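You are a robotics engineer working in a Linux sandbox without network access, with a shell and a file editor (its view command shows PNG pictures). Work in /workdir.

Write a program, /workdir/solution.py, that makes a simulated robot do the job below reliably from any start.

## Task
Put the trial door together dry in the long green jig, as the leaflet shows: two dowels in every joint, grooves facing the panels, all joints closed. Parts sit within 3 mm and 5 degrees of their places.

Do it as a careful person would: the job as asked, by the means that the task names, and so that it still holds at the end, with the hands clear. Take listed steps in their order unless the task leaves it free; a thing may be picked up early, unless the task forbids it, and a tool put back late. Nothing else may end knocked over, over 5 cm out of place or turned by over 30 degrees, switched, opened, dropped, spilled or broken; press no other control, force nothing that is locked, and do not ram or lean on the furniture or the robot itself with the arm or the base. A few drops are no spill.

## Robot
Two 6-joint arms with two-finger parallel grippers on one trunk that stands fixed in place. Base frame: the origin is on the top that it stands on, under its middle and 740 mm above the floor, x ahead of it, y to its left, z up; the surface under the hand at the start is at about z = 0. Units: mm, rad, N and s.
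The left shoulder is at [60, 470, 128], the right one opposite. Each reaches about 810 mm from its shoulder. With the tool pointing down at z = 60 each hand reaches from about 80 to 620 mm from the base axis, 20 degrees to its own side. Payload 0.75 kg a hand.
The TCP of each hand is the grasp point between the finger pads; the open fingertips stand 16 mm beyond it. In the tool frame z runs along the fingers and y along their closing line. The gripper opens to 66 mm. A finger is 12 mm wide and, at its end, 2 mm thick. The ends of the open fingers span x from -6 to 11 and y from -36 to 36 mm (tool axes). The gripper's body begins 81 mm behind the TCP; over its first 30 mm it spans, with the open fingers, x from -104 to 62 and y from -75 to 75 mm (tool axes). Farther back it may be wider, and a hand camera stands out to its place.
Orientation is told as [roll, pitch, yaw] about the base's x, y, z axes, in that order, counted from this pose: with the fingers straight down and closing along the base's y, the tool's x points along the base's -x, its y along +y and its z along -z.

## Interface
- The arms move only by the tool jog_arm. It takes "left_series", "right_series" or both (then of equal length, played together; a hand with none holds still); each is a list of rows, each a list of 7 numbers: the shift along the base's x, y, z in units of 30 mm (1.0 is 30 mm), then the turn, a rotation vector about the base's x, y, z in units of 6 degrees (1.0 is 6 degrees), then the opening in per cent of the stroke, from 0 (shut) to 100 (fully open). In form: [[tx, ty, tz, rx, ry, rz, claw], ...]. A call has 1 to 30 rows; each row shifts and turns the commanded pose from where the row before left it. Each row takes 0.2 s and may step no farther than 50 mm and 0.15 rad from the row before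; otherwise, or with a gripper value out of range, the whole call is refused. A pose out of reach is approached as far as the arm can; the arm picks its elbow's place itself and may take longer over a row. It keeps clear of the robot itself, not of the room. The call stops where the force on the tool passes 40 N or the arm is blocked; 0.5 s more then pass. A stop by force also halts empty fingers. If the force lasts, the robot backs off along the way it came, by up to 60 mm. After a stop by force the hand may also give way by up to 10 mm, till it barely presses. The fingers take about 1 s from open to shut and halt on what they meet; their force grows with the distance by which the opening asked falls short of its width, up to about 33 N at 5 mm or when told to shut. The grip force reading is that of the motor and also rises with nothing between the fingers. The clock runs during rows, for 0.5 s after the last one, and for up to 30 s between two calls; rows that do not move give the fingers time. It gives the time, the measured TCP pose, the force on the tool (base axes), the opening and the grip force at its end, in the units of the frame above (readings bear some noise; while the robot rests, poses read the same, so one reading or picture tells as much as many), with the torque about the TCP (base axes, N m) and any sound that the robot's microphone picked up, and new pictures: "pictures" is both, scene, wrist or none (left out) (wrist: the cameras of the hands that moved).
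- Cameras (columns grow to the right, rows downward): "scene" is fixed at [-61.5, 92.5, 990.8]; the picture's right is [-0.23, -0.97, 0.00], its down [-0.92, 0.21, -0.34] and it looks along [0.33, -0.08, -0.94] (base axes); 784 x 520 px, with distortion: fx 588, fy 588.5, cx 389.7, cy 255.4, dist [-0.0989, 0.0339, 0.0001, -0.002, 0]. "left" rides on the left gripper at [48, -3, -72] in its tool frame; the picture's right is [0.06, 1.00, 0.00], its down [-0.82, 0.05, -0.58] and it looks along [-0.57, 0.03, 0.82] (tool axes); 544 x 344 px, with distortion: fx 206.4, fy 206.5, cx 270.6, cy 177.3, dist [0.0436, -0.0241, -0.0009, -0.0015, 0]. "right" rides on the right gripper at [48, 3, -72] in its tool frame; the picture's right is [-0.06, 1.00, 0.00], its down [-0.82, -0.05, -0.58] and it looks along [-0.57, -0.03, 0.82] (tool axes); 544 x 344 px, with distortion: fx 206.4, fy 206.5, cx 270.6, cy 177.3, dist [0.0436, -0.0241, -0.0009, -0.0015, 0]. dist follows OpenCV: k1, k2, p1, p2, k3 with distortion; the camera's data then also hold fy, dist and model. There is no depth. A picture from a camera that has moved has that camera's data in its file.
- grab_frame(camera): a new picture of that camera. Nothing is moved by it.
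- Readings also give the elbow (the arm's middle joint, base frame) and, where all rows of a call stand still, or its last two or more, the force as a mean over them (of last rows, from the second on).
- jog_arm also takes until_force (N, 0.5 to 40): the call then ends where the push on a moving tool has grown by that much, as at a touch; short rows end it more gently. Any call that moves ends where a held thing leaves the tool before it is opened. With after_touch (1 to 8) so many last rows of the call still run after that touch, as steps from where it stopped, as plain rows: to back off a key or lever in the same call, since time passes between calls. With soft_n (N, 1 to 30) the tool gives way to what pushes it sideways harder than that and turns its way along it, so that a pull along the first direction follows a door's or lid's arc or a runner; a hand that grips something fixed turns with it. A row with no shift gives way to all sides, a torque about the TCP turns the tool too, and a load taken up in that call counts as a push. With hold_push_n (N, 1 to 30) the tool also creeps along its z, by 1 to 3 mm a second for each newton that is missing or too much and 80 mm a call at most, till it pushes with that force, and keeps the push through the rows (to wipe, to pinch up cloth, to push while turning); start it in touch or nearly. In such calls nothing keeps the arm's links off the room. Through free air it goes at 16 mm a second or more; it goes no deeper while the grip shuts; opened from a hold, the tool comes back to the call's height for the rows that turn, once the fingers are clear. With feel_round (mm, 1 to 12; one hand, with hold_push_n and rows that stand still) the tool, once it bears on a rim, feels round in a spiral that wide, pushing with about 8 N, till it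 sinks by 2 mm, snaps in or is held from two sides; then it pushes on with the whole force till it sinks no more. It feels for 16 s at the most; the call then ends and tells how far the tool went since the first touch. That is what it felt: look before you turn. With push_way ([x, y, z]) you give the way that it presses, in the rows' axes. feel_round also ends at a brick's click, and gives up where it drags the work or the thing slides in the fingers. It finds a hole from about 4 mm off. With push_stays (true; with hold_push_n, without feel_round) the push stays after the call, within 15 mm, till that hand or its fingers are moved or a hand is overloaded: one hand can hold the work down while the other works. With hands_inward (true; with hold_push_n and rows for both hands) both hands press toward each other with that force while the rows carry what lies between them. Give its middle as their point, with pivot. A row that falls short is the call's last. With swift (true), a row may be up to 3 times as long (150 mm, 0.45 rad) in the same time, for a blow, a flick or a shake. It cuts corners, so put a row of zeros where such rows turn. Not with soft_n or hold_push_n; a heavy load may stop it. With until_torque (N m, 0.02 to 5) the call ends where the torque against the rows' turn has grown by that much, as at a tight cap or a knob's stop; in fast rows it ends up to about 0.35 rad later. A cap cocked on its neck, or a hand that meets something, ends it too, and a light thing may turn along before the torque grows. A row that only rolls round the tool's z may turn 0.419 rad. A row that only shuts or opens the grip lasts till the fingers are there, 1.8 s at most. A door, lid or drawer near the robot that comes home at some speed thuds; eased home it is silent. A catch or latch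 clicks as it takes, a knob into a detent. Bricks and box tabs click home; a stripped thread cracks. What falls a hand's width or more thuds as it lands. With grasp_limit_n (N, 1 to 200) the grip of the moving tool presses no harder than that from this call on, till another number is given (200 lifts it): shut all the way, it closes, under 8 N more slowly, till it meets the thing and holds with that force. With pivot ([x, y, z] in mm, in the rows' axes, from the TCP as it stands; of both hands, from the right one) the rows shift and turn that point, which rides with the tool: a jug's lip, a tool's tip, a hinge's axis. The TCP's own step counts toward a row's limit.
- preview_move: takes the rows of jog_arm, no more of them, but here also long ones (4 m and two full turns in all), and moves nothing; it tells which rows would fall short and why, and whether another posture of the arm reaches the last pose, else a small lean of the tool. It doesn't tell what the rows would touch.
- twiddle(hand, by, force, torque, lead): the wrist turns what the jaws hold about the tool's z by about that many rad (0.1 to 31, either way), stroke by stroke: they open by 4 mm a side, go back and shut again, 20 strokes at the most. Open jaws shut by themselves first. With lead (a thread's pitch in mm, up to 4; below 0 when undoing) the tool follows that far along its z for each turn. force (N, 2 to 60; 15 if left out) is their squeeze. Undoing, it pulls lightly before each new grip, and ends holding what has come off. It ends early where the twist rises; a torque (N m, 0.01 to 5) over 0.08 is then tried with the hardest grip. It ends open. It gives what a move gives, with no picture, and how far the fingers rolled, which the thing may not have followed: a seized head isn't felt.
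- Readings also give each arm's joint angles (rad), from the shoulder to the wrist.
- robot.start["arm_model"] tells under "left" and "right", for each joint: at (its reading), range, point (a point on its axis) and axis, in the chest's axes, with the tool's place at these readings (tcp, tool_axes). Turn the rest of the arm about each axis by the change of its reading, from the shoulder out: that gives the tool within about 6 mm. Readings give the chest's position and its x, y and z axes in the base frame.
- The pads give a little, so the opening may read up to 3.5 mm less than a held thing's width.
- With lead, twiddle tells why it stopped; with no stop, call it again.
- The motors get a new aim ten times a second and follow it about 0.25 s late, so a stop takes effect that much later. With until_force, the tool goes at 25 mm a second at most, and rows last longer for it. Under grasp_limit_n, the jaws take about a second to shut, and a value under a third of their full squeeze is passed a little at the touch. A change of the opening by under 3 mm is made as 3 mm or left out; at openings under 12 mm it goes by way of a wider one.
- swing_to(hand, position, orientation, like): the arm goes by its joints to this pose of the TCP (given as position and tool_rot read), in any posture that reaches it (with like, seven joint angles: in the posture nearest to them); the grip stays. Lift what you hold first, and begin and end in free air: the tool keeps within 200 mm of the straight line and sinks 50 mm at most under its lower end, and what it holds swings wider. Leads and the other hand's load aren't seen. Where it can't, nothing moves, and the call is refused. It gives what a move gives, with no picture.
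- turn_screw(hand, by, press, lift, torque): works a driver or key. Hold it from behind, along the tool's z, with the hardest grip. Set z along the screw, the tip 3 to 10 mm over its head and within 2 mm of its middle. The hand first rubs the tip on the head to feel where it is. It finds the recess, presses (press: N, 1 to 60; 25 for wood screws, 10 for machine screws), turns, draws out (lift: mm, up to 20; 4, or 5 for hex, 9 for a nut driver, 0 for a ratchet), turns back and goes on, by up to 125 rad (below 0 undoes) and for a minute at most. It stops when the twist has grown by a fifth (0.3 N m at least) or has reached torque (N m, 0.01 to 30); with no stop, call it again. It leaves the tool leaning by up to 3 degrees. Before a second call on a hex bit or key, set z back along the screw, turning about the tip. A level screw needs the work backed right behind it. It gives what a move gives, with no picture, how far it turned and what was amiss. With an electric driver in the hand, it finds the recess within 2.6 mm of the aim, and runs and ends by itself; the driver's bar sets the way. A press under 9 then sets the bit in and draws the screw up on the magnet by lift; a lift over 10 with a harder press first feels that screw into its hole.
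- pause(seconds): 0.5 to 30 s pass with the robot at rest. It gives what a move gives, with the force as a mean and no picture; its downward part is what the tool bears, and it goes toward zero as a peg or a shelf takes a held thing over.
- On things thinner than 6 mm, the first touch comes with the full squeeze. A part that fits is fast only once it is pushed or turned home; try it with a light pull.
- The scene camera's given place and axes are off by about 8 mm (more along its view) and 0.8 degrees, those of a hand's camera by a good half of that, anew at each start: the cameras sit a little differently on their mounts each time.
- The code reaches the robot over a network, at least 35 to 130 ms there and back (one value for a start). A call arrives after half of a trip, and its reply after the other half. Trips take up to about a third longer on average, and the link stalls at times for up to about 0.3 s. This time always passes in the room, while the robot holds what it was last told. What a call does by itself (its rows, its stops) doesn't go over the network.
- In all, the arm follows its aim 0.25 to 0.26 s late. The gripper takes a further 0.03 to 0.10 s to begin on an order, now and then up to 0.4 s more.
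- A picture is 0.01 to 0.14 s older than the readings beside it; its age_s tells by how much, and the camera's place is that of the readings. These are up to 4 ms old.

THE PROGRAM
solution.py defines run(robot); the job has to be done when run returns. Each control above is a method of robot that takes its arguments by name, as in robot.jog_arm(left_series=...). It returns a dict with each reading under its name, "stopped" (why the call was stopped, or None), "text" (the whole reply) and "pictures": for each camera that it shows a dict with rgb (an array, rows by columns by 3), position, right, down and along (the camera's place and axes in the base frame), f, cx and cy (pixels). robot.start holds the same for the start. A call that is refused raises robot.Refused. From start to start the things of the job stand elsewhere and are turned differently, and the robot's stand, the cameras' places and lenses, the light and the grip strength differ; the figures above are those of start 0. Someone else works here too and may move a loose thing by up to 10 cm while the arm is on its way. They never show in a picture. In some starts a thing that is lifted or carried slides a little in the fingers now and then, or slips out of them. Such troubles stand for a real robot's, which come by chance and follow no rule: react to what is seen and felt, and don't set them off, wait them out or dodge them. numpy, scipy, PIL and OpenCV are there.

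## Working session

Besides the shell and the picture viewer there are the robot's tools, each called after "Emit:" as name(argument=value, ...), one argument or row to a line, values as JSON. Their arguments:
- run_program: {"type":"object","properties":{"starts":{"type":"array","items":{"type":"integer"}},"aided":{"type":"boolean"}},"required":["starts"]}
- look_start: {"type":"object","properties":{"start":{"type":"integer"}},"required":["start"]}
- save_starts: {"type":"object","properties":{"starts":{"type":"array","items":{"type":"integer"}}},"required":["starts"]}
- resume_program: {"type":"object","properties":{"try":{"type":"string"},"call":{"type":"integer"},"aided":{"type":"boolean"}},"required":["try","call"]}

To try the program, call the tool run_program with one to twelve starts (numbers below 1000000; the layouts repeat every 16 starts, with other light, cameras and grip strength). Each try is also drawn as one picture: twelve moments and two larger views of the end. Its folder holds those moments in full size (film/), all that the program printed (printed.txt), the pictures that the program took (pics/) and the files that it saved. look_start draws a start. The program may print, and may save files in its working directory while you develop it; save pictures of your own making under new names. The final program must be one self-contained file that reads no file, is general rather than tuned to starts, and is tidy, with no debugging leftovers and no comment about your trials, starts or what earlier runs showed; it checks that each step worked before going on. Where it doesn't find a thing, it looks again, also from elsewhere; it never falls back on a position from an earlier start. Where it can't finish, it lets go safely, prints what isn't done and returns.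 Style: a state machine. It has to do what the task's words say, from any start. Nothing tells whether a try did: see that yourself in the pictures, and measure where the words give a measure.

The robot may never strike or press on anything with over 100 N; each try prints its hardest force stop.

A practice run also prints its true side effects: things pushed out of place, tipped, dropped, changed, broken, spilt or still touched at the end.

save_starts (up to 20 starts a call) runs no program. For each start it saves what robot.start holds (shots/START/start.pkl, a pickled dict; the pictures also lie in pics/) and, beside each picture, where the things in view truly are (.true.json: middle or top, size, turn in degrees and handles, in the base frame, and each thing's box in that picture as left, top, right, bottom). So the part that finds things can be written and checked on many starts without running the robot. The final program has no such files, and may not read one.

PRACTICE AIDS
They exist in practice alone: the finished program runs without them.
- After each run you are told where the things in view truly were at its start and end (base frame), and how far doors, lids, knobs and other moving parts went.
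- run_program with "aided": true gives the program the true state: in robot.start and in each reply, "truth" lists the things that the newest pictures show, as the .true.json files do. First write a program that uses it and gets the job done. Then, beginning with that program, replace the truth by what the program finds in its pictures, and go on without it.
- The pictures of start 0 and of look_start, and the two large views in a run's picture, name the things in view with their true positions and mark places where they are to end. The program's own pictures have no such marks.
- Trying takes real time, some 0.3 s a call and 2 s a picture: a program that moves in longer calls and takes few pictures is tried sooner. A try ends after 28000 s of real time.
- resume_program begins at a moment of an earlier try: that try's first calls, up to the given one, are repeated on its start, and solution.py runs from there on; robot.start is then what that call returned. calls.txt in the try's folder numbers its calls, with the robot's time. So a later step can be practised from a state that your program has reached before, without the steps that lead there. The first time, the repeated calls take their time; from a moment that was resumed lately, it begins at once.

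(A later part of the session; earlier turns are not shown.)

View /workdir/pics/a.png

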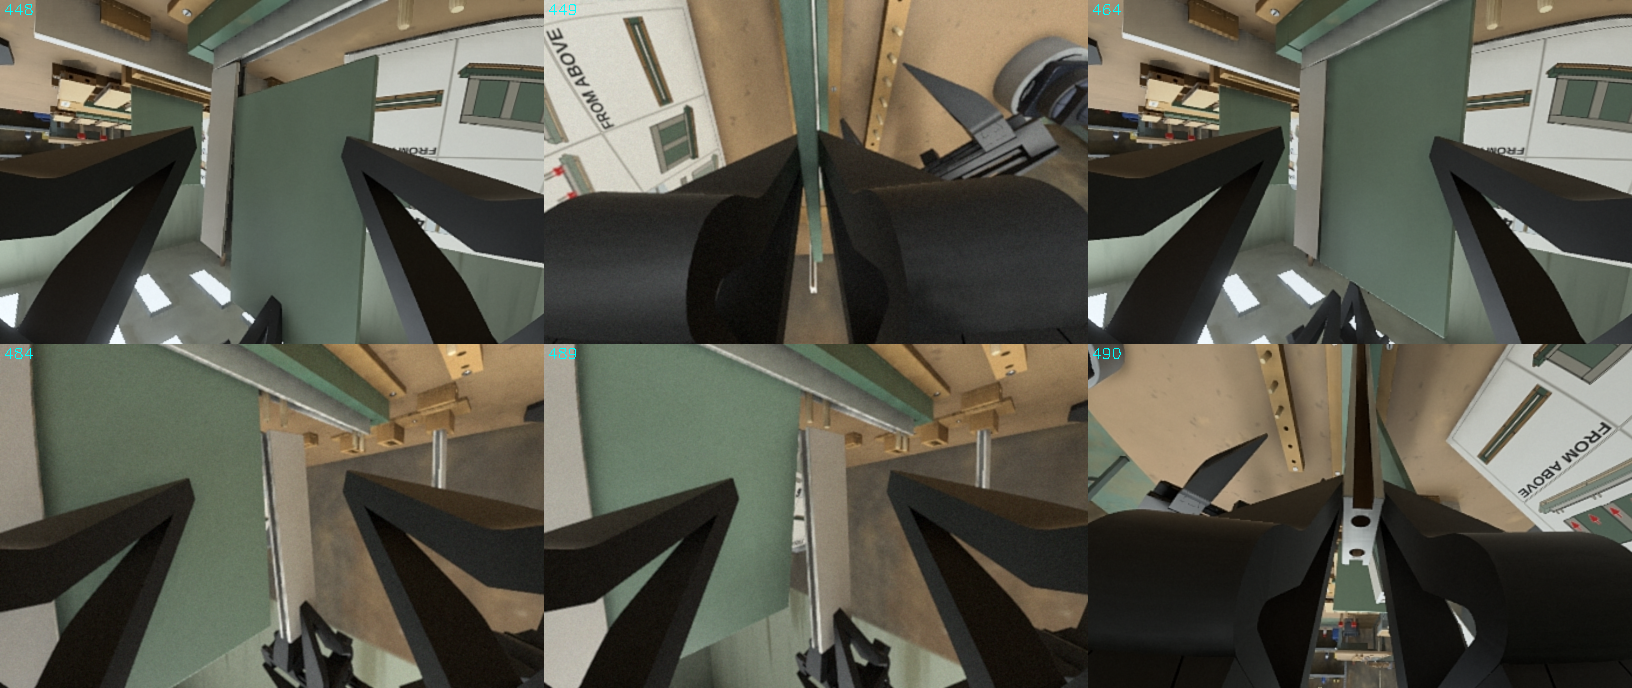

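```bash
cd /workdir && wc -l src/*.py && cat src/f_job.py | sed -n 1,520p
```

```text
   163 src/a_core.py
   162 src/b_shapes.py
   382 src/c_vision.py
   120 src/d_find.py
   295 src/e_motion.py
   856 src/f_job.py
  1978 total

# ----------------------------------------------------------------------------------- the job

HOME = {"left": pose((350, 460, 300), pointing(-45)), "right": pose((340, -540, 300), pointing(60))}
SLIDE_HEIGHT = {STILE: 27.0, MUNTIN: 27.0, PANEL: 36.0}  # at which a part passes over the dowels to its neighbour
APPROACH = 13.0  # the gap up to which a part is carried before it is aimed by sight
ENGAGED = 3.3  # how far aside from its seat a part may be with the panel still in the groove

# How far a part is likely to shift and turn, in its own axes: in the fingers between two looks, and off its seat.
HELD_PLAY = np.array([0.003, 0.12, 0.2, 0.003, 1e-4, 1e-4])
RACKED_PLAY = (0.2, 0.2, 0.3, 0.005, 0.005, 1e-4)
SEATED_PLAY = {LOWER_RAIL: (0.2, 0.5, 0.05, 1e-4, 1e-4, 3e-4), DOWEL: (0.1, 0.1, 0.5, 0.01, 0.01, 1e-4),
               STILE: (0.15, 0.15, 0.25, 0.005, 0.008, 0.004), MUNTIN: (0.15, 0.15, 0.25, 0.005, 0.008, 0.004),
               PANEL: (0.3, 1, 0.4, 0.003, 0.008, 0.003), UPPER_RAIL: (1.2, 0.6, 0.8, 0.004, 0.008, 0.004)}

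# The state that mends it when a state goes wrong, and how often a state is entered for one piece at the most.
REMEDIES = {"take_stock": "survey", "choose": "search", "reach": "search", "grasp": "let_go", "hoist": "carry",
            "slide": "back_off", "zip": "back_off", "poise": "back_off", "lower": "lift", "thread": "lift",
            "push": "lift", "press": "revisit", "check": "regrip", "regrip": "let_go", "straighten": "let_go",
            "inspect": "retire", "give_up": "withdraw", "withdraw": "retire", "retire": "report"}
PATIENCE = {"zip": 12, "back_off": 12, "poise": 30, "lower": 30, "lift": 30, "check": 14}

# Where the left hand looks round from, counted from the jig's middle, with heading and tilt.  The right mirrors it.
OUTLOOKS = (((-40, 170, 260), 0, 0), ((60, 290, 290), -90, 0), ((-10, 170, 270), 50, 0), ((-80, 130, 140), 0, 20),
            ((-30, 150, 120), -70, 0), ((0, 170, 200), -90, 30), ((110, 190, 260), -20, 0))


class Piece:
    """A place in the door: what goes there, on which piece it sits and where, and which hand puts it there."""

    def __init__(self, name, shape, hand, support, seat, sideways=0):
        self.name, self.shape, self.hand, self.support, self.seat = name, shape, hand, support, seat
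        self.sideways = sideways  # it is slid in from its own +y (1) or -y (-1), so that groove and panel meet
        self.body = self.grip = None
        self.entry = {LOWER_RAIL: JIG_TOP - JIG_FLOOR, PANEL: GROOVE_DEEP, UPPER_RAIL: DOWEL_LONG - UPRIGHT_BORE,
                      DOWEL: support and support.shape.size[2] - seat[2, 3]}.get(shape, DOWEL_LONG - RAIL_BORE)

    def dowel_in(self, *shapes):
        return self.shape is DOWEL and self.support.shape in shapes


def next_aim(misses, spread):
    """The offset from its seat at which a part is likeliest to enter, after it has not at these."""
    offsets = np.mgrid[-16:17, -16:17, -8:9].reshape(3, -1).T * np.divide(spread, 4)
    odds = (1 + norm(offsets / spread, axis=1) ** 2 / 3) ** -2.5
    for miss in misses:
        odds *= 1 - 0.85 * np.exp(-norm(offsets - miss, axis=1) ** 2 / 1.5)
    return offsets[odds.argmax()]


def leaflet(jig, offset):
    """The pieces in the leaflet's order.  Where that is free, it suits a jig that stands so far to the left."""
    rail = Piece("bottom rail", LOWER_RAIL, "left", jig, pose(JIG_FLOOR * Z))
    groove = RAIL_HIGH - GROOVE_DEEP
    filling = [Piece("right stile", STILE, "left", rail, pose((0, JOINTS[2], RAIL_HIGH))),
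               Piece("right panel", PANEL, "right", rail, pose((0, JOINTS[2] / 2, groove))),
               Piece("muntin", MUNTIN, "left", rail, pose((0, JOINTS[1], RAIL_HIGH))),
               Piece("left panel", PANEL, "right", rail, pose((0, JOINTS[0] / 2, groove))),
               Piece("left stile", STILE, "left", rail, pose((0, JOINTS[0], RAIL_HIGH)) @ HALF_TURN)]
    lower, upper = [], []
    for upright in filling[::-2]:
        for y in sorted(upright.seat[1, 3] + HOLES, key=lambda y: abs(offset + y)):
            bore, hand = pose((0, y, RAIL_HIGH)), "left" if offset + y > 0 else "right"
            lower.append(Piece("dowel under the " + upright.name, DOWEL, hand, rail, raised(bore, -RAIL_BORE)))
            upper.append(Piece("dowel in the " + upright.name, DOWEL, hand, upright,
                               inv(upright.seat) @ raised(bore, UPRIGHT_LONG - UPRIGHT_BORE)))
    top = Piece("top rail", UPPER_RAIL, "right", rail, pose((RAIL_HIGH + UPRIGHT_LONG) * Z))
    way = -1 if offset > 25 else 1
    for piece in filling[::way][1:]:
        piece.sideways = way * round(piece.seat[1, 1])
    return [rail, *lower, *filling[::way], *upper, top]


class Job:
    """The state machine.  Each state is a method that returns the name of the next one."""

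    def __init__(self, robot):
        self.rig = Rig(robot)
        self.world = self.rig.world
        self.state, self.trouble, self.visits = "survey", None, Counter()
        self.todo, self.done, self.misses, self.pictures, self.watched = [], [], [], [], {}
        self.jig = self.rack = self.piece = self.part = self.source = self.hand = None

    def run(self):
        while self.state:
            self.visits[self.state] += 1
            if self.visits[self.state] > PATIENCE.get(self.state, 7):
                self.state = "give_up"
            if self.state != 'take_stock': save(self, '%s %s t=%.0f' % (self.state, self.piece and self.piece.name, self.rig.reply['time_s']))
            try:
                self.state = getattr(self, self.state)()
            except (Trouble, self.rig.robot.Refused) as trouble:
                log('TROUBLE', self.state, trouble)
                lost = self.holding() and not self.pinched()
                self.state, self.trouble = "let_go" if lost else REMEDIES.get(self.state, self.state), str(trouble)

    # -- looking

    def outlooks(self, hand):
        """The poses to look round from; each time that they are used again they differ."""
        middle, side = self.world.place(self.jig)[:3, 3] * (1, 1, 0), SIDE[hand]
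        again = (0, 1, -1)[(self.visits["survey"] + self.visits["search"] - 1) % 3]
        return [pose(middle + np.multiply(place, (1, side, 1)) + 15 * again * X, pointing((heading + 10 * again) * side, tilt))
                for place, heading, tilt in OUTLOOKS]

    def look(self, cameras, seated=()):
        """Takes pictures, and fits the jig, the rack and these seated bodies to them."""
        pictures = [self.rig.picture(camera) for camera in cameras]
        for body in (self.jig, self.rack):
            body.share = agreement(self.world, pictures, body)
        for body in seated:
            self.refit(pictures, body)
        log('  look', np.round([b.share for b in (self.jig, self.rack, *seated)], 2))
        return pictures

    def refit(self, pictures, body):
        """Fits a seated body, which may have been pushed a little."""
        spread, steady = np.divide(SEATED_PLAY[body.shape], 4), body.shape in (LOWER_RAIL, DOWEL)
        if body is not self.part and not steady:
            spread *= (1, 1, 0, 1, 1, 0.3) if body.shape is PANEL else (1, 0, 0, 0.1, 1, 0.1)
        body.share = track(self.world, pictures, body, spread, steady=steady)

    def watch(self, hand, target, other_poses):
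        """Puts a hand's camera where it sees a point from the front, out of the other arm's way."""
        world, side = self.world, SIDE[hand]
        space = Space(self.rig, hand, other_poses=[world.tool(OTHER[hand]), *other_poses], opening=66.0)
        last, there = self.watched.get(hand, (np.inf, None))
        if norm(target - last) < 30 and span(world.tool(hand), there) < 15 and space.room(there) > 10:
            return
        views = product((180, 210, 250, 300, 360), (45, 33, 57, 22, 70, 12), (72, 60, 82, 48), (12, 21, 34))
        for distance, swing, slant, dip in sorted(views, key=lambda v: abs(np.subtract(v, (0, 45, 72, 0))) @ (1, 2, 2, 3)):
            heading = (swing - 90) * side
            sight, axes = pointing(heading, slant)[:, 2] * distance, pointing(heading, slant - dip)
            T = pose(target - sight - axes @ world.mount[hand].value[:3, 3], axes)
            if space.room(T, 5) > 20 and world.cast(target - sight, sight[None])[0][0] > 1 - 45 / distance:
                log('  watch', hand, distance, swing, slant, dip)
                self.rig.arms[hand].opening, self.watched[hand] = 66.0, (target, T)
                return self.rig.travel(hand, T)
        raise Trouble("there is no place to watch from")

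    def make_way(self, hand, poses):
        """Sends the other arm home if it is in the way of these poses."""
        other = OTHER[hand]
        if Space(self.rig, other, floor=0.0, ignore=self.world.bodies, other_poses=poses).room(self.world.tool(other)) < 15:
            self.rig.travel(other, HOME[other])

    # -- the piece in hand

    def seat(self, piece=None):
        piece = piece or self.piece
        return self.world.place(piece.support.body) @ piece.seat

    def ajar(self, aside, height, angle):
        """The part's pose so far aside from its seat and over it, with its top leaning away from its neighbour."""
        side = self.piece.sideways
        return self.seat() @ pose((0, side * aside, height)) @ turn(-angle * side * X, self.lip())

    def mouth(self):
        """The seat that the part is aimed at.  An upright's top is kept free; the top rail goes with the door's lean."""
        if self.piece.shape is not UPPER_RAIL:
            return self.ajar(0, 0.5, 1.5 * DEG) if self.piece.shape in UPRIGHTS else self.seat()
        leans = [apply(self.world.place(p.body) - self.seat(p), UPRIGHT_LONG * Z) for p in self.done if p.shape in UPRIGHTS]
        return pose(np.median(leans, 0) * X) @ self.seat()

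    def hover(self, gap):
        """The part's pose at a gap from where it first meets the door."""
        if self.piece.sideways:
            return self.ajar(gap + 4, SLIDE_HEIGHT[self.piece.shape] + 2, 3.5 * DEG)
        return self.ajar(0, self.piece.entry + gap, 0)

    def poised(self):
        """The pose from which the shoulder alone lowers the part to where it is likeliest to enter the door."""
        piece, way = self.piece, self.rig.effects(self.hand, self.in_tool())[:, 1]
        gap = np.clip(self.height() - piece.entry, 4, 5.5)
        sunk, half = 3.5 if piece.dowel_in(LOWER_RAIL) else 0.5, piece.shape.size[1] / 2
        guided = piece.sideways and piece.shape is not PANEL
        x, y, ends = next_aim(self.misses, (0.6, 1.3, 0.1) if guided else (1, 1, half / 250))
        aim = shifted(self.mouth(), np.array([x, y, piece.entry - sunk, 0, 0, ends / half]))
        aim = shifted(aim, way / way[2] * (gap + sunk))
        play = np.array([0, 2, 0, DEG, 0, 0]) * (piece.shape is PANEL)  # a panel is left as the groove holds it
        return shifted(aim, np.clip(difference(self.world.place(self.part), aim), -play, play))

    def lip(self):
        """The point of the part that first meets the door."""
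        return -self.piece.sideways * self.piece.shape.size[1] / 2 * Y

    def in_tool(self, point=(0, 0, 0)):
        return apply(self.part.place.value, point)

    def pinch(self):
        """The point of the part that lies between the fingers."""
        return apply(inv(self.world.place(self.part)) @ self.world.tool(self.hand), FINGERTIP - 7 * Z) * (0, 1, 1)

    def neighbours(self):
        """The seated bodies round the present piece's place, from the bottom up."""
        piece = self.piece
        return [p.body for p in self.done if p is not piece and (p.shape, piece.shape) != (DOWEL, DOWEL)
                and abs((inv(self.seat()) @ self.seat(p))[1, 3]) < (p.shape.size[1] + piece.shape.size[1]) / 2 + 20]

    def miss(self, goal, point=(0, 0, 0)):
        """By how much a point of the part, and its axes, are off a pose, in the jig's axes."""
        off = difference(self.world.place(self.part) @ pose(point), goal @ pose(point))
        return (off.reshape(2, 3) @ self.world.place(self.jig)[:3, :3]).ravel()

    def height(self):
        return self.miss(self.seat())[2]

    def aside(self, height=0.0):
        """How far the part's leading edge, at a height on it, is short of its place at its neighbour."""
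        return self.piece.sideways * apply(inv(self.seat()) @ self.world.place(self.part), height * Z)[1]

    def plumb(self):
        """The part's pose if it stood as high as it does in a door that is plumb."""
        support = self.piece.support
        return raised(self.seat(support) @ self.piece.seat if support.support else self.seat(), self.height())

    def lean(self):
        return self.miss(self.plumb(), self.piece.shape.size[2] * Z)[0]

    def holding(self):
        return self.part is not None and self.part.bearer == self.hand

    def pinched(self):
        return abs(self.rig.width(self.hand) - self.piece.shape.size[0] + 1) < 2.2

    def tool_for(self, place):
        return place @ inv(self.part.place.value)

    def look_at_door(self):
        """Fits the seated part and its neighbours, from both hands."""
        self.look([OTHER[self.hand], self.hand], [*self.neighbours(), self.part])
        log('  look door', round(self.part.share, 2)); save(self)

    def look_at_load(self, slack=1.0, alone=False):
        """Fits the held part, which may have slid in the fingers."""
        if not self.pinched():
            raise Trouble("the part has left the hand")
        pictures = self.look([self.hand]) if alone else self.look([OTHER[self.hand], self.hand], self.neighbours())
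        steady = self.piece.shape is DOWEL and not self.misses  # it is too light to slide by itself
        self.part.share = track(self.world, pictures, self.part, HELD_PLAY * (0.5 if steady else slack), self.pinch(), steady)
        log('  look load', round(self.part.share, 2)); save(self)
        if self.piece.shape is UPPER_RAIL: log('  tops', [apply(self.world.place(p.body) - self.seat(p), UPRIGHT_LONG * Z) for p in self.done if p.shape in (STILE, MUNTIN)])

    def nudge(self, goal, point, limits):
        """Moves the part unseen till it should be within limits of a pose."""
        for attempt in range(8):
            if (np.abs(self.miss(goal(), point)) < np.multiply(limits, 1 + 0.06 * attempt)).all():
                return
            self.rig.nudge(self.hand, self.tool_for(goal()), self.in_tool(point), limits)
            log('   nudge', fd(self.miss(goal(), point)))

    def settle(self, goal, point, leeway):
        """Moves the part till it is seen near a pose, which is reckoned anew after each look."""
        _, long, high = self.piece.shape.size
        limits = np.r_[leeway, 1.5, np.minimum((min(3 / long, 2.5 / high), 2.5 / high, 1.1 / long), 0.025)]
        for attempt in range(5):
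< truncated lines 265-274 >
...is place."""
        rig, world, hand = self.rig, self.world, self.hand
        rig.bring(hand, place @ self.piece.grip, FINGERTIP, (0.8, 0.8, 1))
        rig.jaws(hand, 0.0)
        log('  width', rig.width(hand), rig.reply[hand + '_gripper_force'])
        if not self.pinched():
            raise Trouble("the fingers did not close on the part")
        held, pinch = inv(world.tool(hand)) @ world.place(self.part), self.pinch()
        held = turn(np.cross(held[:3, 0], Y * np.sign(held[1, 0])), apply(held, pinch)) @ held
        held[1, 3] -= apply(held, pinch)[1]
        doubt = 0.9 if self.piece.shape is DOWEL else 0.4
        world.put(self.part, hand, held, (0.3, doubt, doubt, 0.01, 0.01, 0.008), pinch)

    def grip_top(self):
        """Closes the fingers on the seated part's top, where it would be if the part stood plumb."""
        self.attend()
        top, place = self.piece.shape.size[2] * Z, self.plumb()
        axes = self.overhead(self.hand)[:3, :3]
        self.piece.grip = inv(place) @ pose(apply(place, top - 12 * Z), axes) @ pose(-FINGERTIP)
        self.rig.jaws(self.hand, min(self.piece.shape.size[0] + 20 + 2 * abs(self.lean()), 66))
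        self.rig.go(self.hand, raised(place @ self.piece.grip, 20), step=10)
        self.close_on(place)

    def choose_grip(self, hand, sources):
        """One of the part's poses, and a pose of the tool in its axes that suits it there and at its seat."""
        shape, side = self.piece.shape, SIDE[hand]
        places = self.hover(APPROACH), *(self.ajar(0, up, 0) for up in (9 * (shape in UPRIGHTS), SLIDE_HEIGHT.get(shape, 0)))
        space = Space(self.rig, hand, 5.0, [self.part], [HOME[OTHER[hand]]], shape.size[0] + 16)
        facing = HALF_TURN if self.seat()[0, 0] < 0 else np.eye(4)
        depths = {DOWEL: (11,), LOWER_RAIL: (13,), UPPER_RAIL: (20, 16, 12)}.get(shape, (28, 24, 20, 16, 12))
        offsets = [y for y in (0, 5, -5, 15, 30, 40, 46) if abs(y) < max(shape.size[1] / 2 - 12, 1)]
        best, least = (None, None), np.inf
        for depth, offset, tilt in product(depths, offsets, range(0, 63, 3)):
            cost = tilt + abs(offset) - depth
            grip = facing @ pose((0, offset * side, shape.size[2] - depth), pointing(-90 * side, tilt)) @ pose(-FINGERTIP)
            if cost >= least or (shape.distance(apply(grip, HAND_BALLS[:, :3])) < HAND_BALLS[:, 3] + 3).any():
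                continue
            cost += 2 * max(46 - min(inverse(hand, place @ grip)[2] for place in places) / DEG, 0)
            later = min(space.room(place @ grip, 7) for place in places)
            for source in sources:
                room = min(later, *(space.room(raised(source @ grip, up), 4) for up in (0, 25, 50)))
                if room > -1 and cost + 4 * max(5 - room, 0) < least:
                    best, least = (source, grip), cost + 4 * max(5 - room, 0)
                    log('  grip', hand, depth, offset, tilt, round(room, 1), round(inverse(hand, places[0] @ grip)[2] / DEG))
        return best

    # -- states

    def survey(self):
        """Finds the jig and the rack, and learns the arms' errors while the hands look round."""
        rig, world = self.rig, self.world
        for hand in SIDE:
            if world.tool(hand)[2, 3] < 280:
                rig.play({hand: [raised(rig.arms[hand].aim, up) for up in (20, 40, 60)]})
            rig.swing(hand, inverse(hand, HOME[hand]))
        pictures, world.bodies = [rig.picture(camera) for camera in ("scene", *SIDE)], []
        for shape, doubt in ((JIG, 5), (RACK, 30)):
            if not find_standing(world, pictures[:self.visits["survey"]], [shape], 1, (10, doubt, 3, 0.003, 0.003, 0.05)):
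                raise Trouble("the jig or the dowel rack is not seen")
        self.jig, self.rack = fixed = list(world.bodies)
        for body in fixed:
            if world.place(body)[0, 0] < 0:
                world.turn_about(body)
        place, self.rack.shape = world.place(self.jig), FULL_RACK
        world.put(self.rack, self.jig, inv(place) @ world.place(self.rack), (2, 10, 2, 0.003, 0.003, 0.01))
        world.put(self.jig, None, raised(place, -place[2, 3]), (18, 18, 2, 0.003, 0.003, 0.02))
        for outlooks in zip(*map(self.outlooks, SIDE)):
            rig.follow({hand: rig.line(hand, [outlook]) for hand, outlook in zip(SIDE, outlooks)})
            pictures += [rig.picture(hand) for hand in SIDE]
        for views in (pictures[3::2], pictures[4::2]):
            world.see_fingers(views[0])
            score = calibrate(world, [world.mask(view) for view in views], fixed)
            log('calibrated', round(score, 2))
            if score < 0.55:
                raise Trouble("a hand's camera does not find the jig")
        eye = world.scene.value[:3, 3]
        sights = [unit(T[:3, 3] - eye) for T in (place, world.place(self.jig))]
        world.scene.value = turn(np.cross(*sights), eye) @ world.scene.value
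        world.fade(world.scene, 0.0, np.diag(np.square([8, 8, 14, 0.012, 0.012, 0.012])))
        self.pictures = [world.mask(picture) for picture in pictures if picture.told[2, 3] > 300]

        def shift_rack(count):  # the row of dowels also fits a place or two along
            self.rack.place.value = self.rack.place.value @ pose(count * RACK_PITCH * Y)
            return agreement(world, self.pictures[1:], self.rack, need=np.inf)

        note('rack', world.best_of(shift_rack, range(-2, 3)))
        note('scene', calibrate(world, pictures[:1], fixed))
        rig.take(rig.reply)
        return "take_stock"

    def take_stock(self):
        """Finds the parts, and tells the rails apart by their bores and the uprights by their grooves."""
        rig, world, pictures = self.rig, self.world, self.pictures
        rails = find_standing(world, pictures, [UPPER_RAIL, LOWER_RAIL], 2)
        uprights = find_standing(world, pictures, [ANY_UPRIGHT], 3)
        panels = find_standing(world, pictures, [PANEL], 2)
        if len(rails + uprights + panels) < 7:
            raise Trouble("not all parts are seen")
        floor = RAIL_HIGH - GROOVE_DEEP
        bores = [min(shade(world, pictures, rail, [(0, y + d, floor) for d in HOLES], 8 * Y) for y in JOINTS)
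                 for rail in rails]
        rails[int(np.argmin(bores))].shape = LOWER_RAIL
        rig.take(rig.reply)
        top = np.mean([apply(world.place(body), UPRIGHT_LONG * Z) for body in uprights], 0)
        for place, heading, tilt in (((0, -45, 50), 60, 0), ((0, 10, 50), -90, 25)):
            rig.travel("left", pose(top + place, pointing(heading, tilt)))
            pictures.append(rig.picture("left"))
            world.observe(pictures[-1], self.jig)
        world.bodies = [body for body in world.bodies if body not in uprights]
        uprights = find_standing(world, pictures, [ANY_UPRIGHT], 3)
        if len(uprights) < 3:
            raise Trouble("not all uprights are seen")
        ends = np.array([[shade(world, pictures, body, [(0, y, UPRIGHT_LONG - z) for z in range(10, 100, 10)], 4.5 * X)
                          for y in (WIDE / 2, -WIDE / 2)] for body in uprights])
        log('bores', np.round(bores, 2), 'ends', np.round(ends, 2).tolist())
        for body, (ahead, behind) in zip(uprights, ends):
            body.shape = MUNTIN if max(ahead, behind) == ends.max(1).min() else STILE
            if behind < ahead:
                world.turn_about(body)
        rig.take(rig.reply)
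        log('jig', fmt(world.place(self.jig)), [world.errors[h][0].value / DEG for h in SIDE])
        log('\n'.join('%s %s' % (b.shape.size, fmt(inv(world.place(self.jig)) @ world.place(b))) for b in world.bodies[1:]))
        self.rack.shape, self.pictures = RACK, []
        for y, *_ in FULL_RACK.pegs:
            world.add(DOWEL, pose((0, y, RACK_FLOOR)), RACKED_PLAY, self.rack)
        jig = Piece("jig", JIG, None, None, np.eye(4))
        jig.body = self.jig
        self.visits, self.todo = Counter(), leaflet(jig, world.place(self.jig)[1, 3])
        return "choose"

    def choose(self):
        """Picks the next piece, a part for it, and the way to grip that part."""
        world = self.world
        if not self.todo:
            return "inspect"
        self.piece = piece = self.todo[0]
        self.part, self.hand = piece.body, piece.hand
        if piece.body:
            return "revisit"
        spare = [b for b in world.bodies if b.shape is piece.shape and b.bearer in (None, self.rack)]
        if not spare:
            return "search"
        self.part = max(spare, key=lambda b: world.place(b)[:3, 1] @ self.seat()[:3, 1] if piece.shape is STILE else
                        world.place(b)[1, 3] * (SIDE[piece.hand] if piece.shape is DOWEL else 1))
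        self.source = source = world.place(self.part)
        sources = [source] + [source @ HALF_TURN] * (piece.shape is not STILE)
        for hand in (piece.hand, OTHER[piece.hand]):
            source, piece.grip = self.choose_grip(hand, sources)
            if source is not None:
                if source is not sources[0]:
                    world.turn_about(self.part)
                self.source, self.hand, piece.hand = source, hand, hand
                return "reach"
        raise Trouble("there is no way to grip the part")

    def reach(self):
        """Brings the open hand over the part and looks at it from close by."""
        rig, world, hand, part, grip = self.rig, self.world, self.hand, self.part, self.piece.grip
        self.make_way(hand, [raised(world.place(part) @ grip, up) for up in (0, 60)] + [self.hover(APPROACH) @ grip])
        rig.arms[hand].opening = part.shape.size[0] + 16
        rig.travel(hand, raised(world.place(part) @ grip, 45))
        play = {DOWEL: (0.01, 0.01, 0.01, 1e-4, 1e-4, 0), PANEL: (0.5, 0.3, 0.3, 0.001, 0.004, 0.004)}
        share = track(world, self.look([hand]), part, play.get(part.shape, (0.3, 0.3, 0.05, 3e-4, 0.001, 0.002)))
        log('  look part', round(share, 2)); save(self)
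        if share < 0.55 and part.shape is not DOWEL:
            raise Trouble("the part is not where it was")
        return "grasp"

    def grasp(self):
        self.source = self.world.place(self.part)
        self.close_on(self.source)
        return "hoist"

    def hoist(self):
        """Lifts the part straight out of its holder, and clear of the leaflet."""
        rig, hand = self.rig, self.hand
        start, space = self.world.tool(hand), Space(rig, hand)
        for up in range(55, 200, 15):
            if space.gaps(raised(start, up))[:len(FIXTURES)].min() > 10 or space.room(raised(start, up + 15)) < -100:
                break
        rig.go(hand, raised(start, 36), step=6)
        rig.go(hand, raised(start, up))
        self.look_at_load(2, alone=True)
        log('  held', up, fd(difference(self.piece.grip @ self.part.place.value, np.eye(4))))
        return "carry"

    def carry(self):
        """Takes the part to the door, and the other hand to where it can watch."""
        poses = [self.tool_for(self.hover(APPROACH)), self.tool_for(self.seat()), *self.covering()[1:]]
        self.make_way(self.hand, poses)
        self.rig.travel(self.hand, poses[0])
        self.rig.relax(self.hand)
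        sight = -140 * SIDE[self.hand] * Y if self.piece.shape is UPPER_RAIL else self.lip() / 2
        self.watch(OTHER[self.hand], apply(self.hover(0), sight), poses)
        self.look_at_load(2)
        log('  held', fd(difference(self.piece.grip @ self.part.place.value, np.eye(4))))
        return "slide" if self.piece.sideways else "poise"

    def slide(self):
        """Slides the part's foot onto its neighbour, swaying till groove and panel meet."""
        self.settle(lambda: self.hover(5), self.lip(), (0.9, 1.5))
        self.shove(self.hover(-9), 0.25, 2.2 + self.visits["slide"])
        return "zip" if self.piece.shape is PANEL or self.aside() > 0.8 else "poise"

    def zip(self):
        """Works the part's foot on into the groove, and lets its top follow."""
        rig, hand, shape = self.rig, self.hand, self.piece.shape
        for attempt in range(3):
            foot, top = np.maximum(self.aside() - (5, 2), (-4.5, -1))
            self.shove(self.ajar(foot, SLIDE_HEIGHT[shape], (top - foot) / 150), 0.5, 0.8 + attempt + self.visits["zip"])
            if self.aside() < 0.8:
                break
        if self.aside() > ENGAGED:
            raise Trouble("the panel does not find the groove")
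        if shape is PANEL:
            rig.sweep(hand, rig.line(hand, [self.tool_for(self.ajar(0, GROOVE_DEEP + 5, 0))], step=1.5), self.in_tool())
        return "poise"

    def shove(self, goal, step, sway):
        """Moves the part slowly to a pose while its foot sways through the door, and looks how far it has got."""
        path = self.rig.line(self.hand, [self.tool_for(goal)], step)
        self.rig.sweep(self.hand, path, self.in_tool(self.lip()), (min(sway, 5.5), 0), pace=0.5)
        log('  slid blind', fd(self.miss(self.seat(), self.lip())), self.rig.force(self.hand))
        self.look_at_load(3)
        log('  slid', fd(self.miss(self.seat(), self.lip())), 'aside', round(self.aside(), 1), round(self.aside(150), 1))

    def poise(self):
        """Aims the part at its seat."""
        leeways = {LOWER_RAIL: (0.8, 0.8), UPPER_RAIL: (0.4, 0.6), PANEL: (0.9, 1.5), DOWEL: (0.4, 0.4)}
        self.settle(self.poised, 0 * Z, leeways.get(self.piece.shape, (0.5, 0.5)))
        return "lower"

    def lower(self):
        """Lowers the part onto the door, and bears on it and rocks it there to make it enter."""
        rig, hand, piece = self.rig, self.hand, self.piece
        rig.sweep(hand, rig.sink(hand, self.in_tool(), self.height() - piece.entry + 3), self.in_tool())
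        log('  lower', fd(self.miss(self.seat())), rig.force(hand))
        self.misses.append(self.miss(self.mouth())[[0, 1, 5]] * (1, 1, piece.shape.size[1] / 2))
        for sway, force in (((), 6), ((1.2, 1.2, DEG * (piece.shape is UPPER_RAIL)), 4.5)):
            rig.sweep(hand, rig.sink(hand, self.in_tool(), 0.5), self.in_tool(), sway, force)
            log('  lower', sway, fd(self.miss(self.seat())), rig.force(hand))
            if self.height() < piece.entry - 1.8:
                return "thread" if piece.shape is UPPER_RAIL else "push"
        tight = piece.dowel_in(LOWER_RAIL) or (piece.shape in UPRIGHTS and self.visits["lower"] > 2)
        if tight and self.height() < piece.entry - 0.7:
            return "push"
        raise Trouble("the part does not enter")

    def thread(self):
        """Moves the top rail to and fro along the door as it sinks, so that each pair of dowels meets its bores."""
        rig, hand, share = self.rig, self.hand, np.linspace(0, 1, 113)[1:]
        swings = np.sin(16 * np.pi * share) * np.interp(share, (0, 0.15, 0.7, 1), (2, 5.5, 5.5, 1))
        heights = self.height() + 1.5 - 9 * share**2
        goals = [self.tool_for(self.seat() @ pose((0, y, z))) for y, z in zip(swings, heights)]
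        rig.follow({hand: rig.line(hand, goals)})
```

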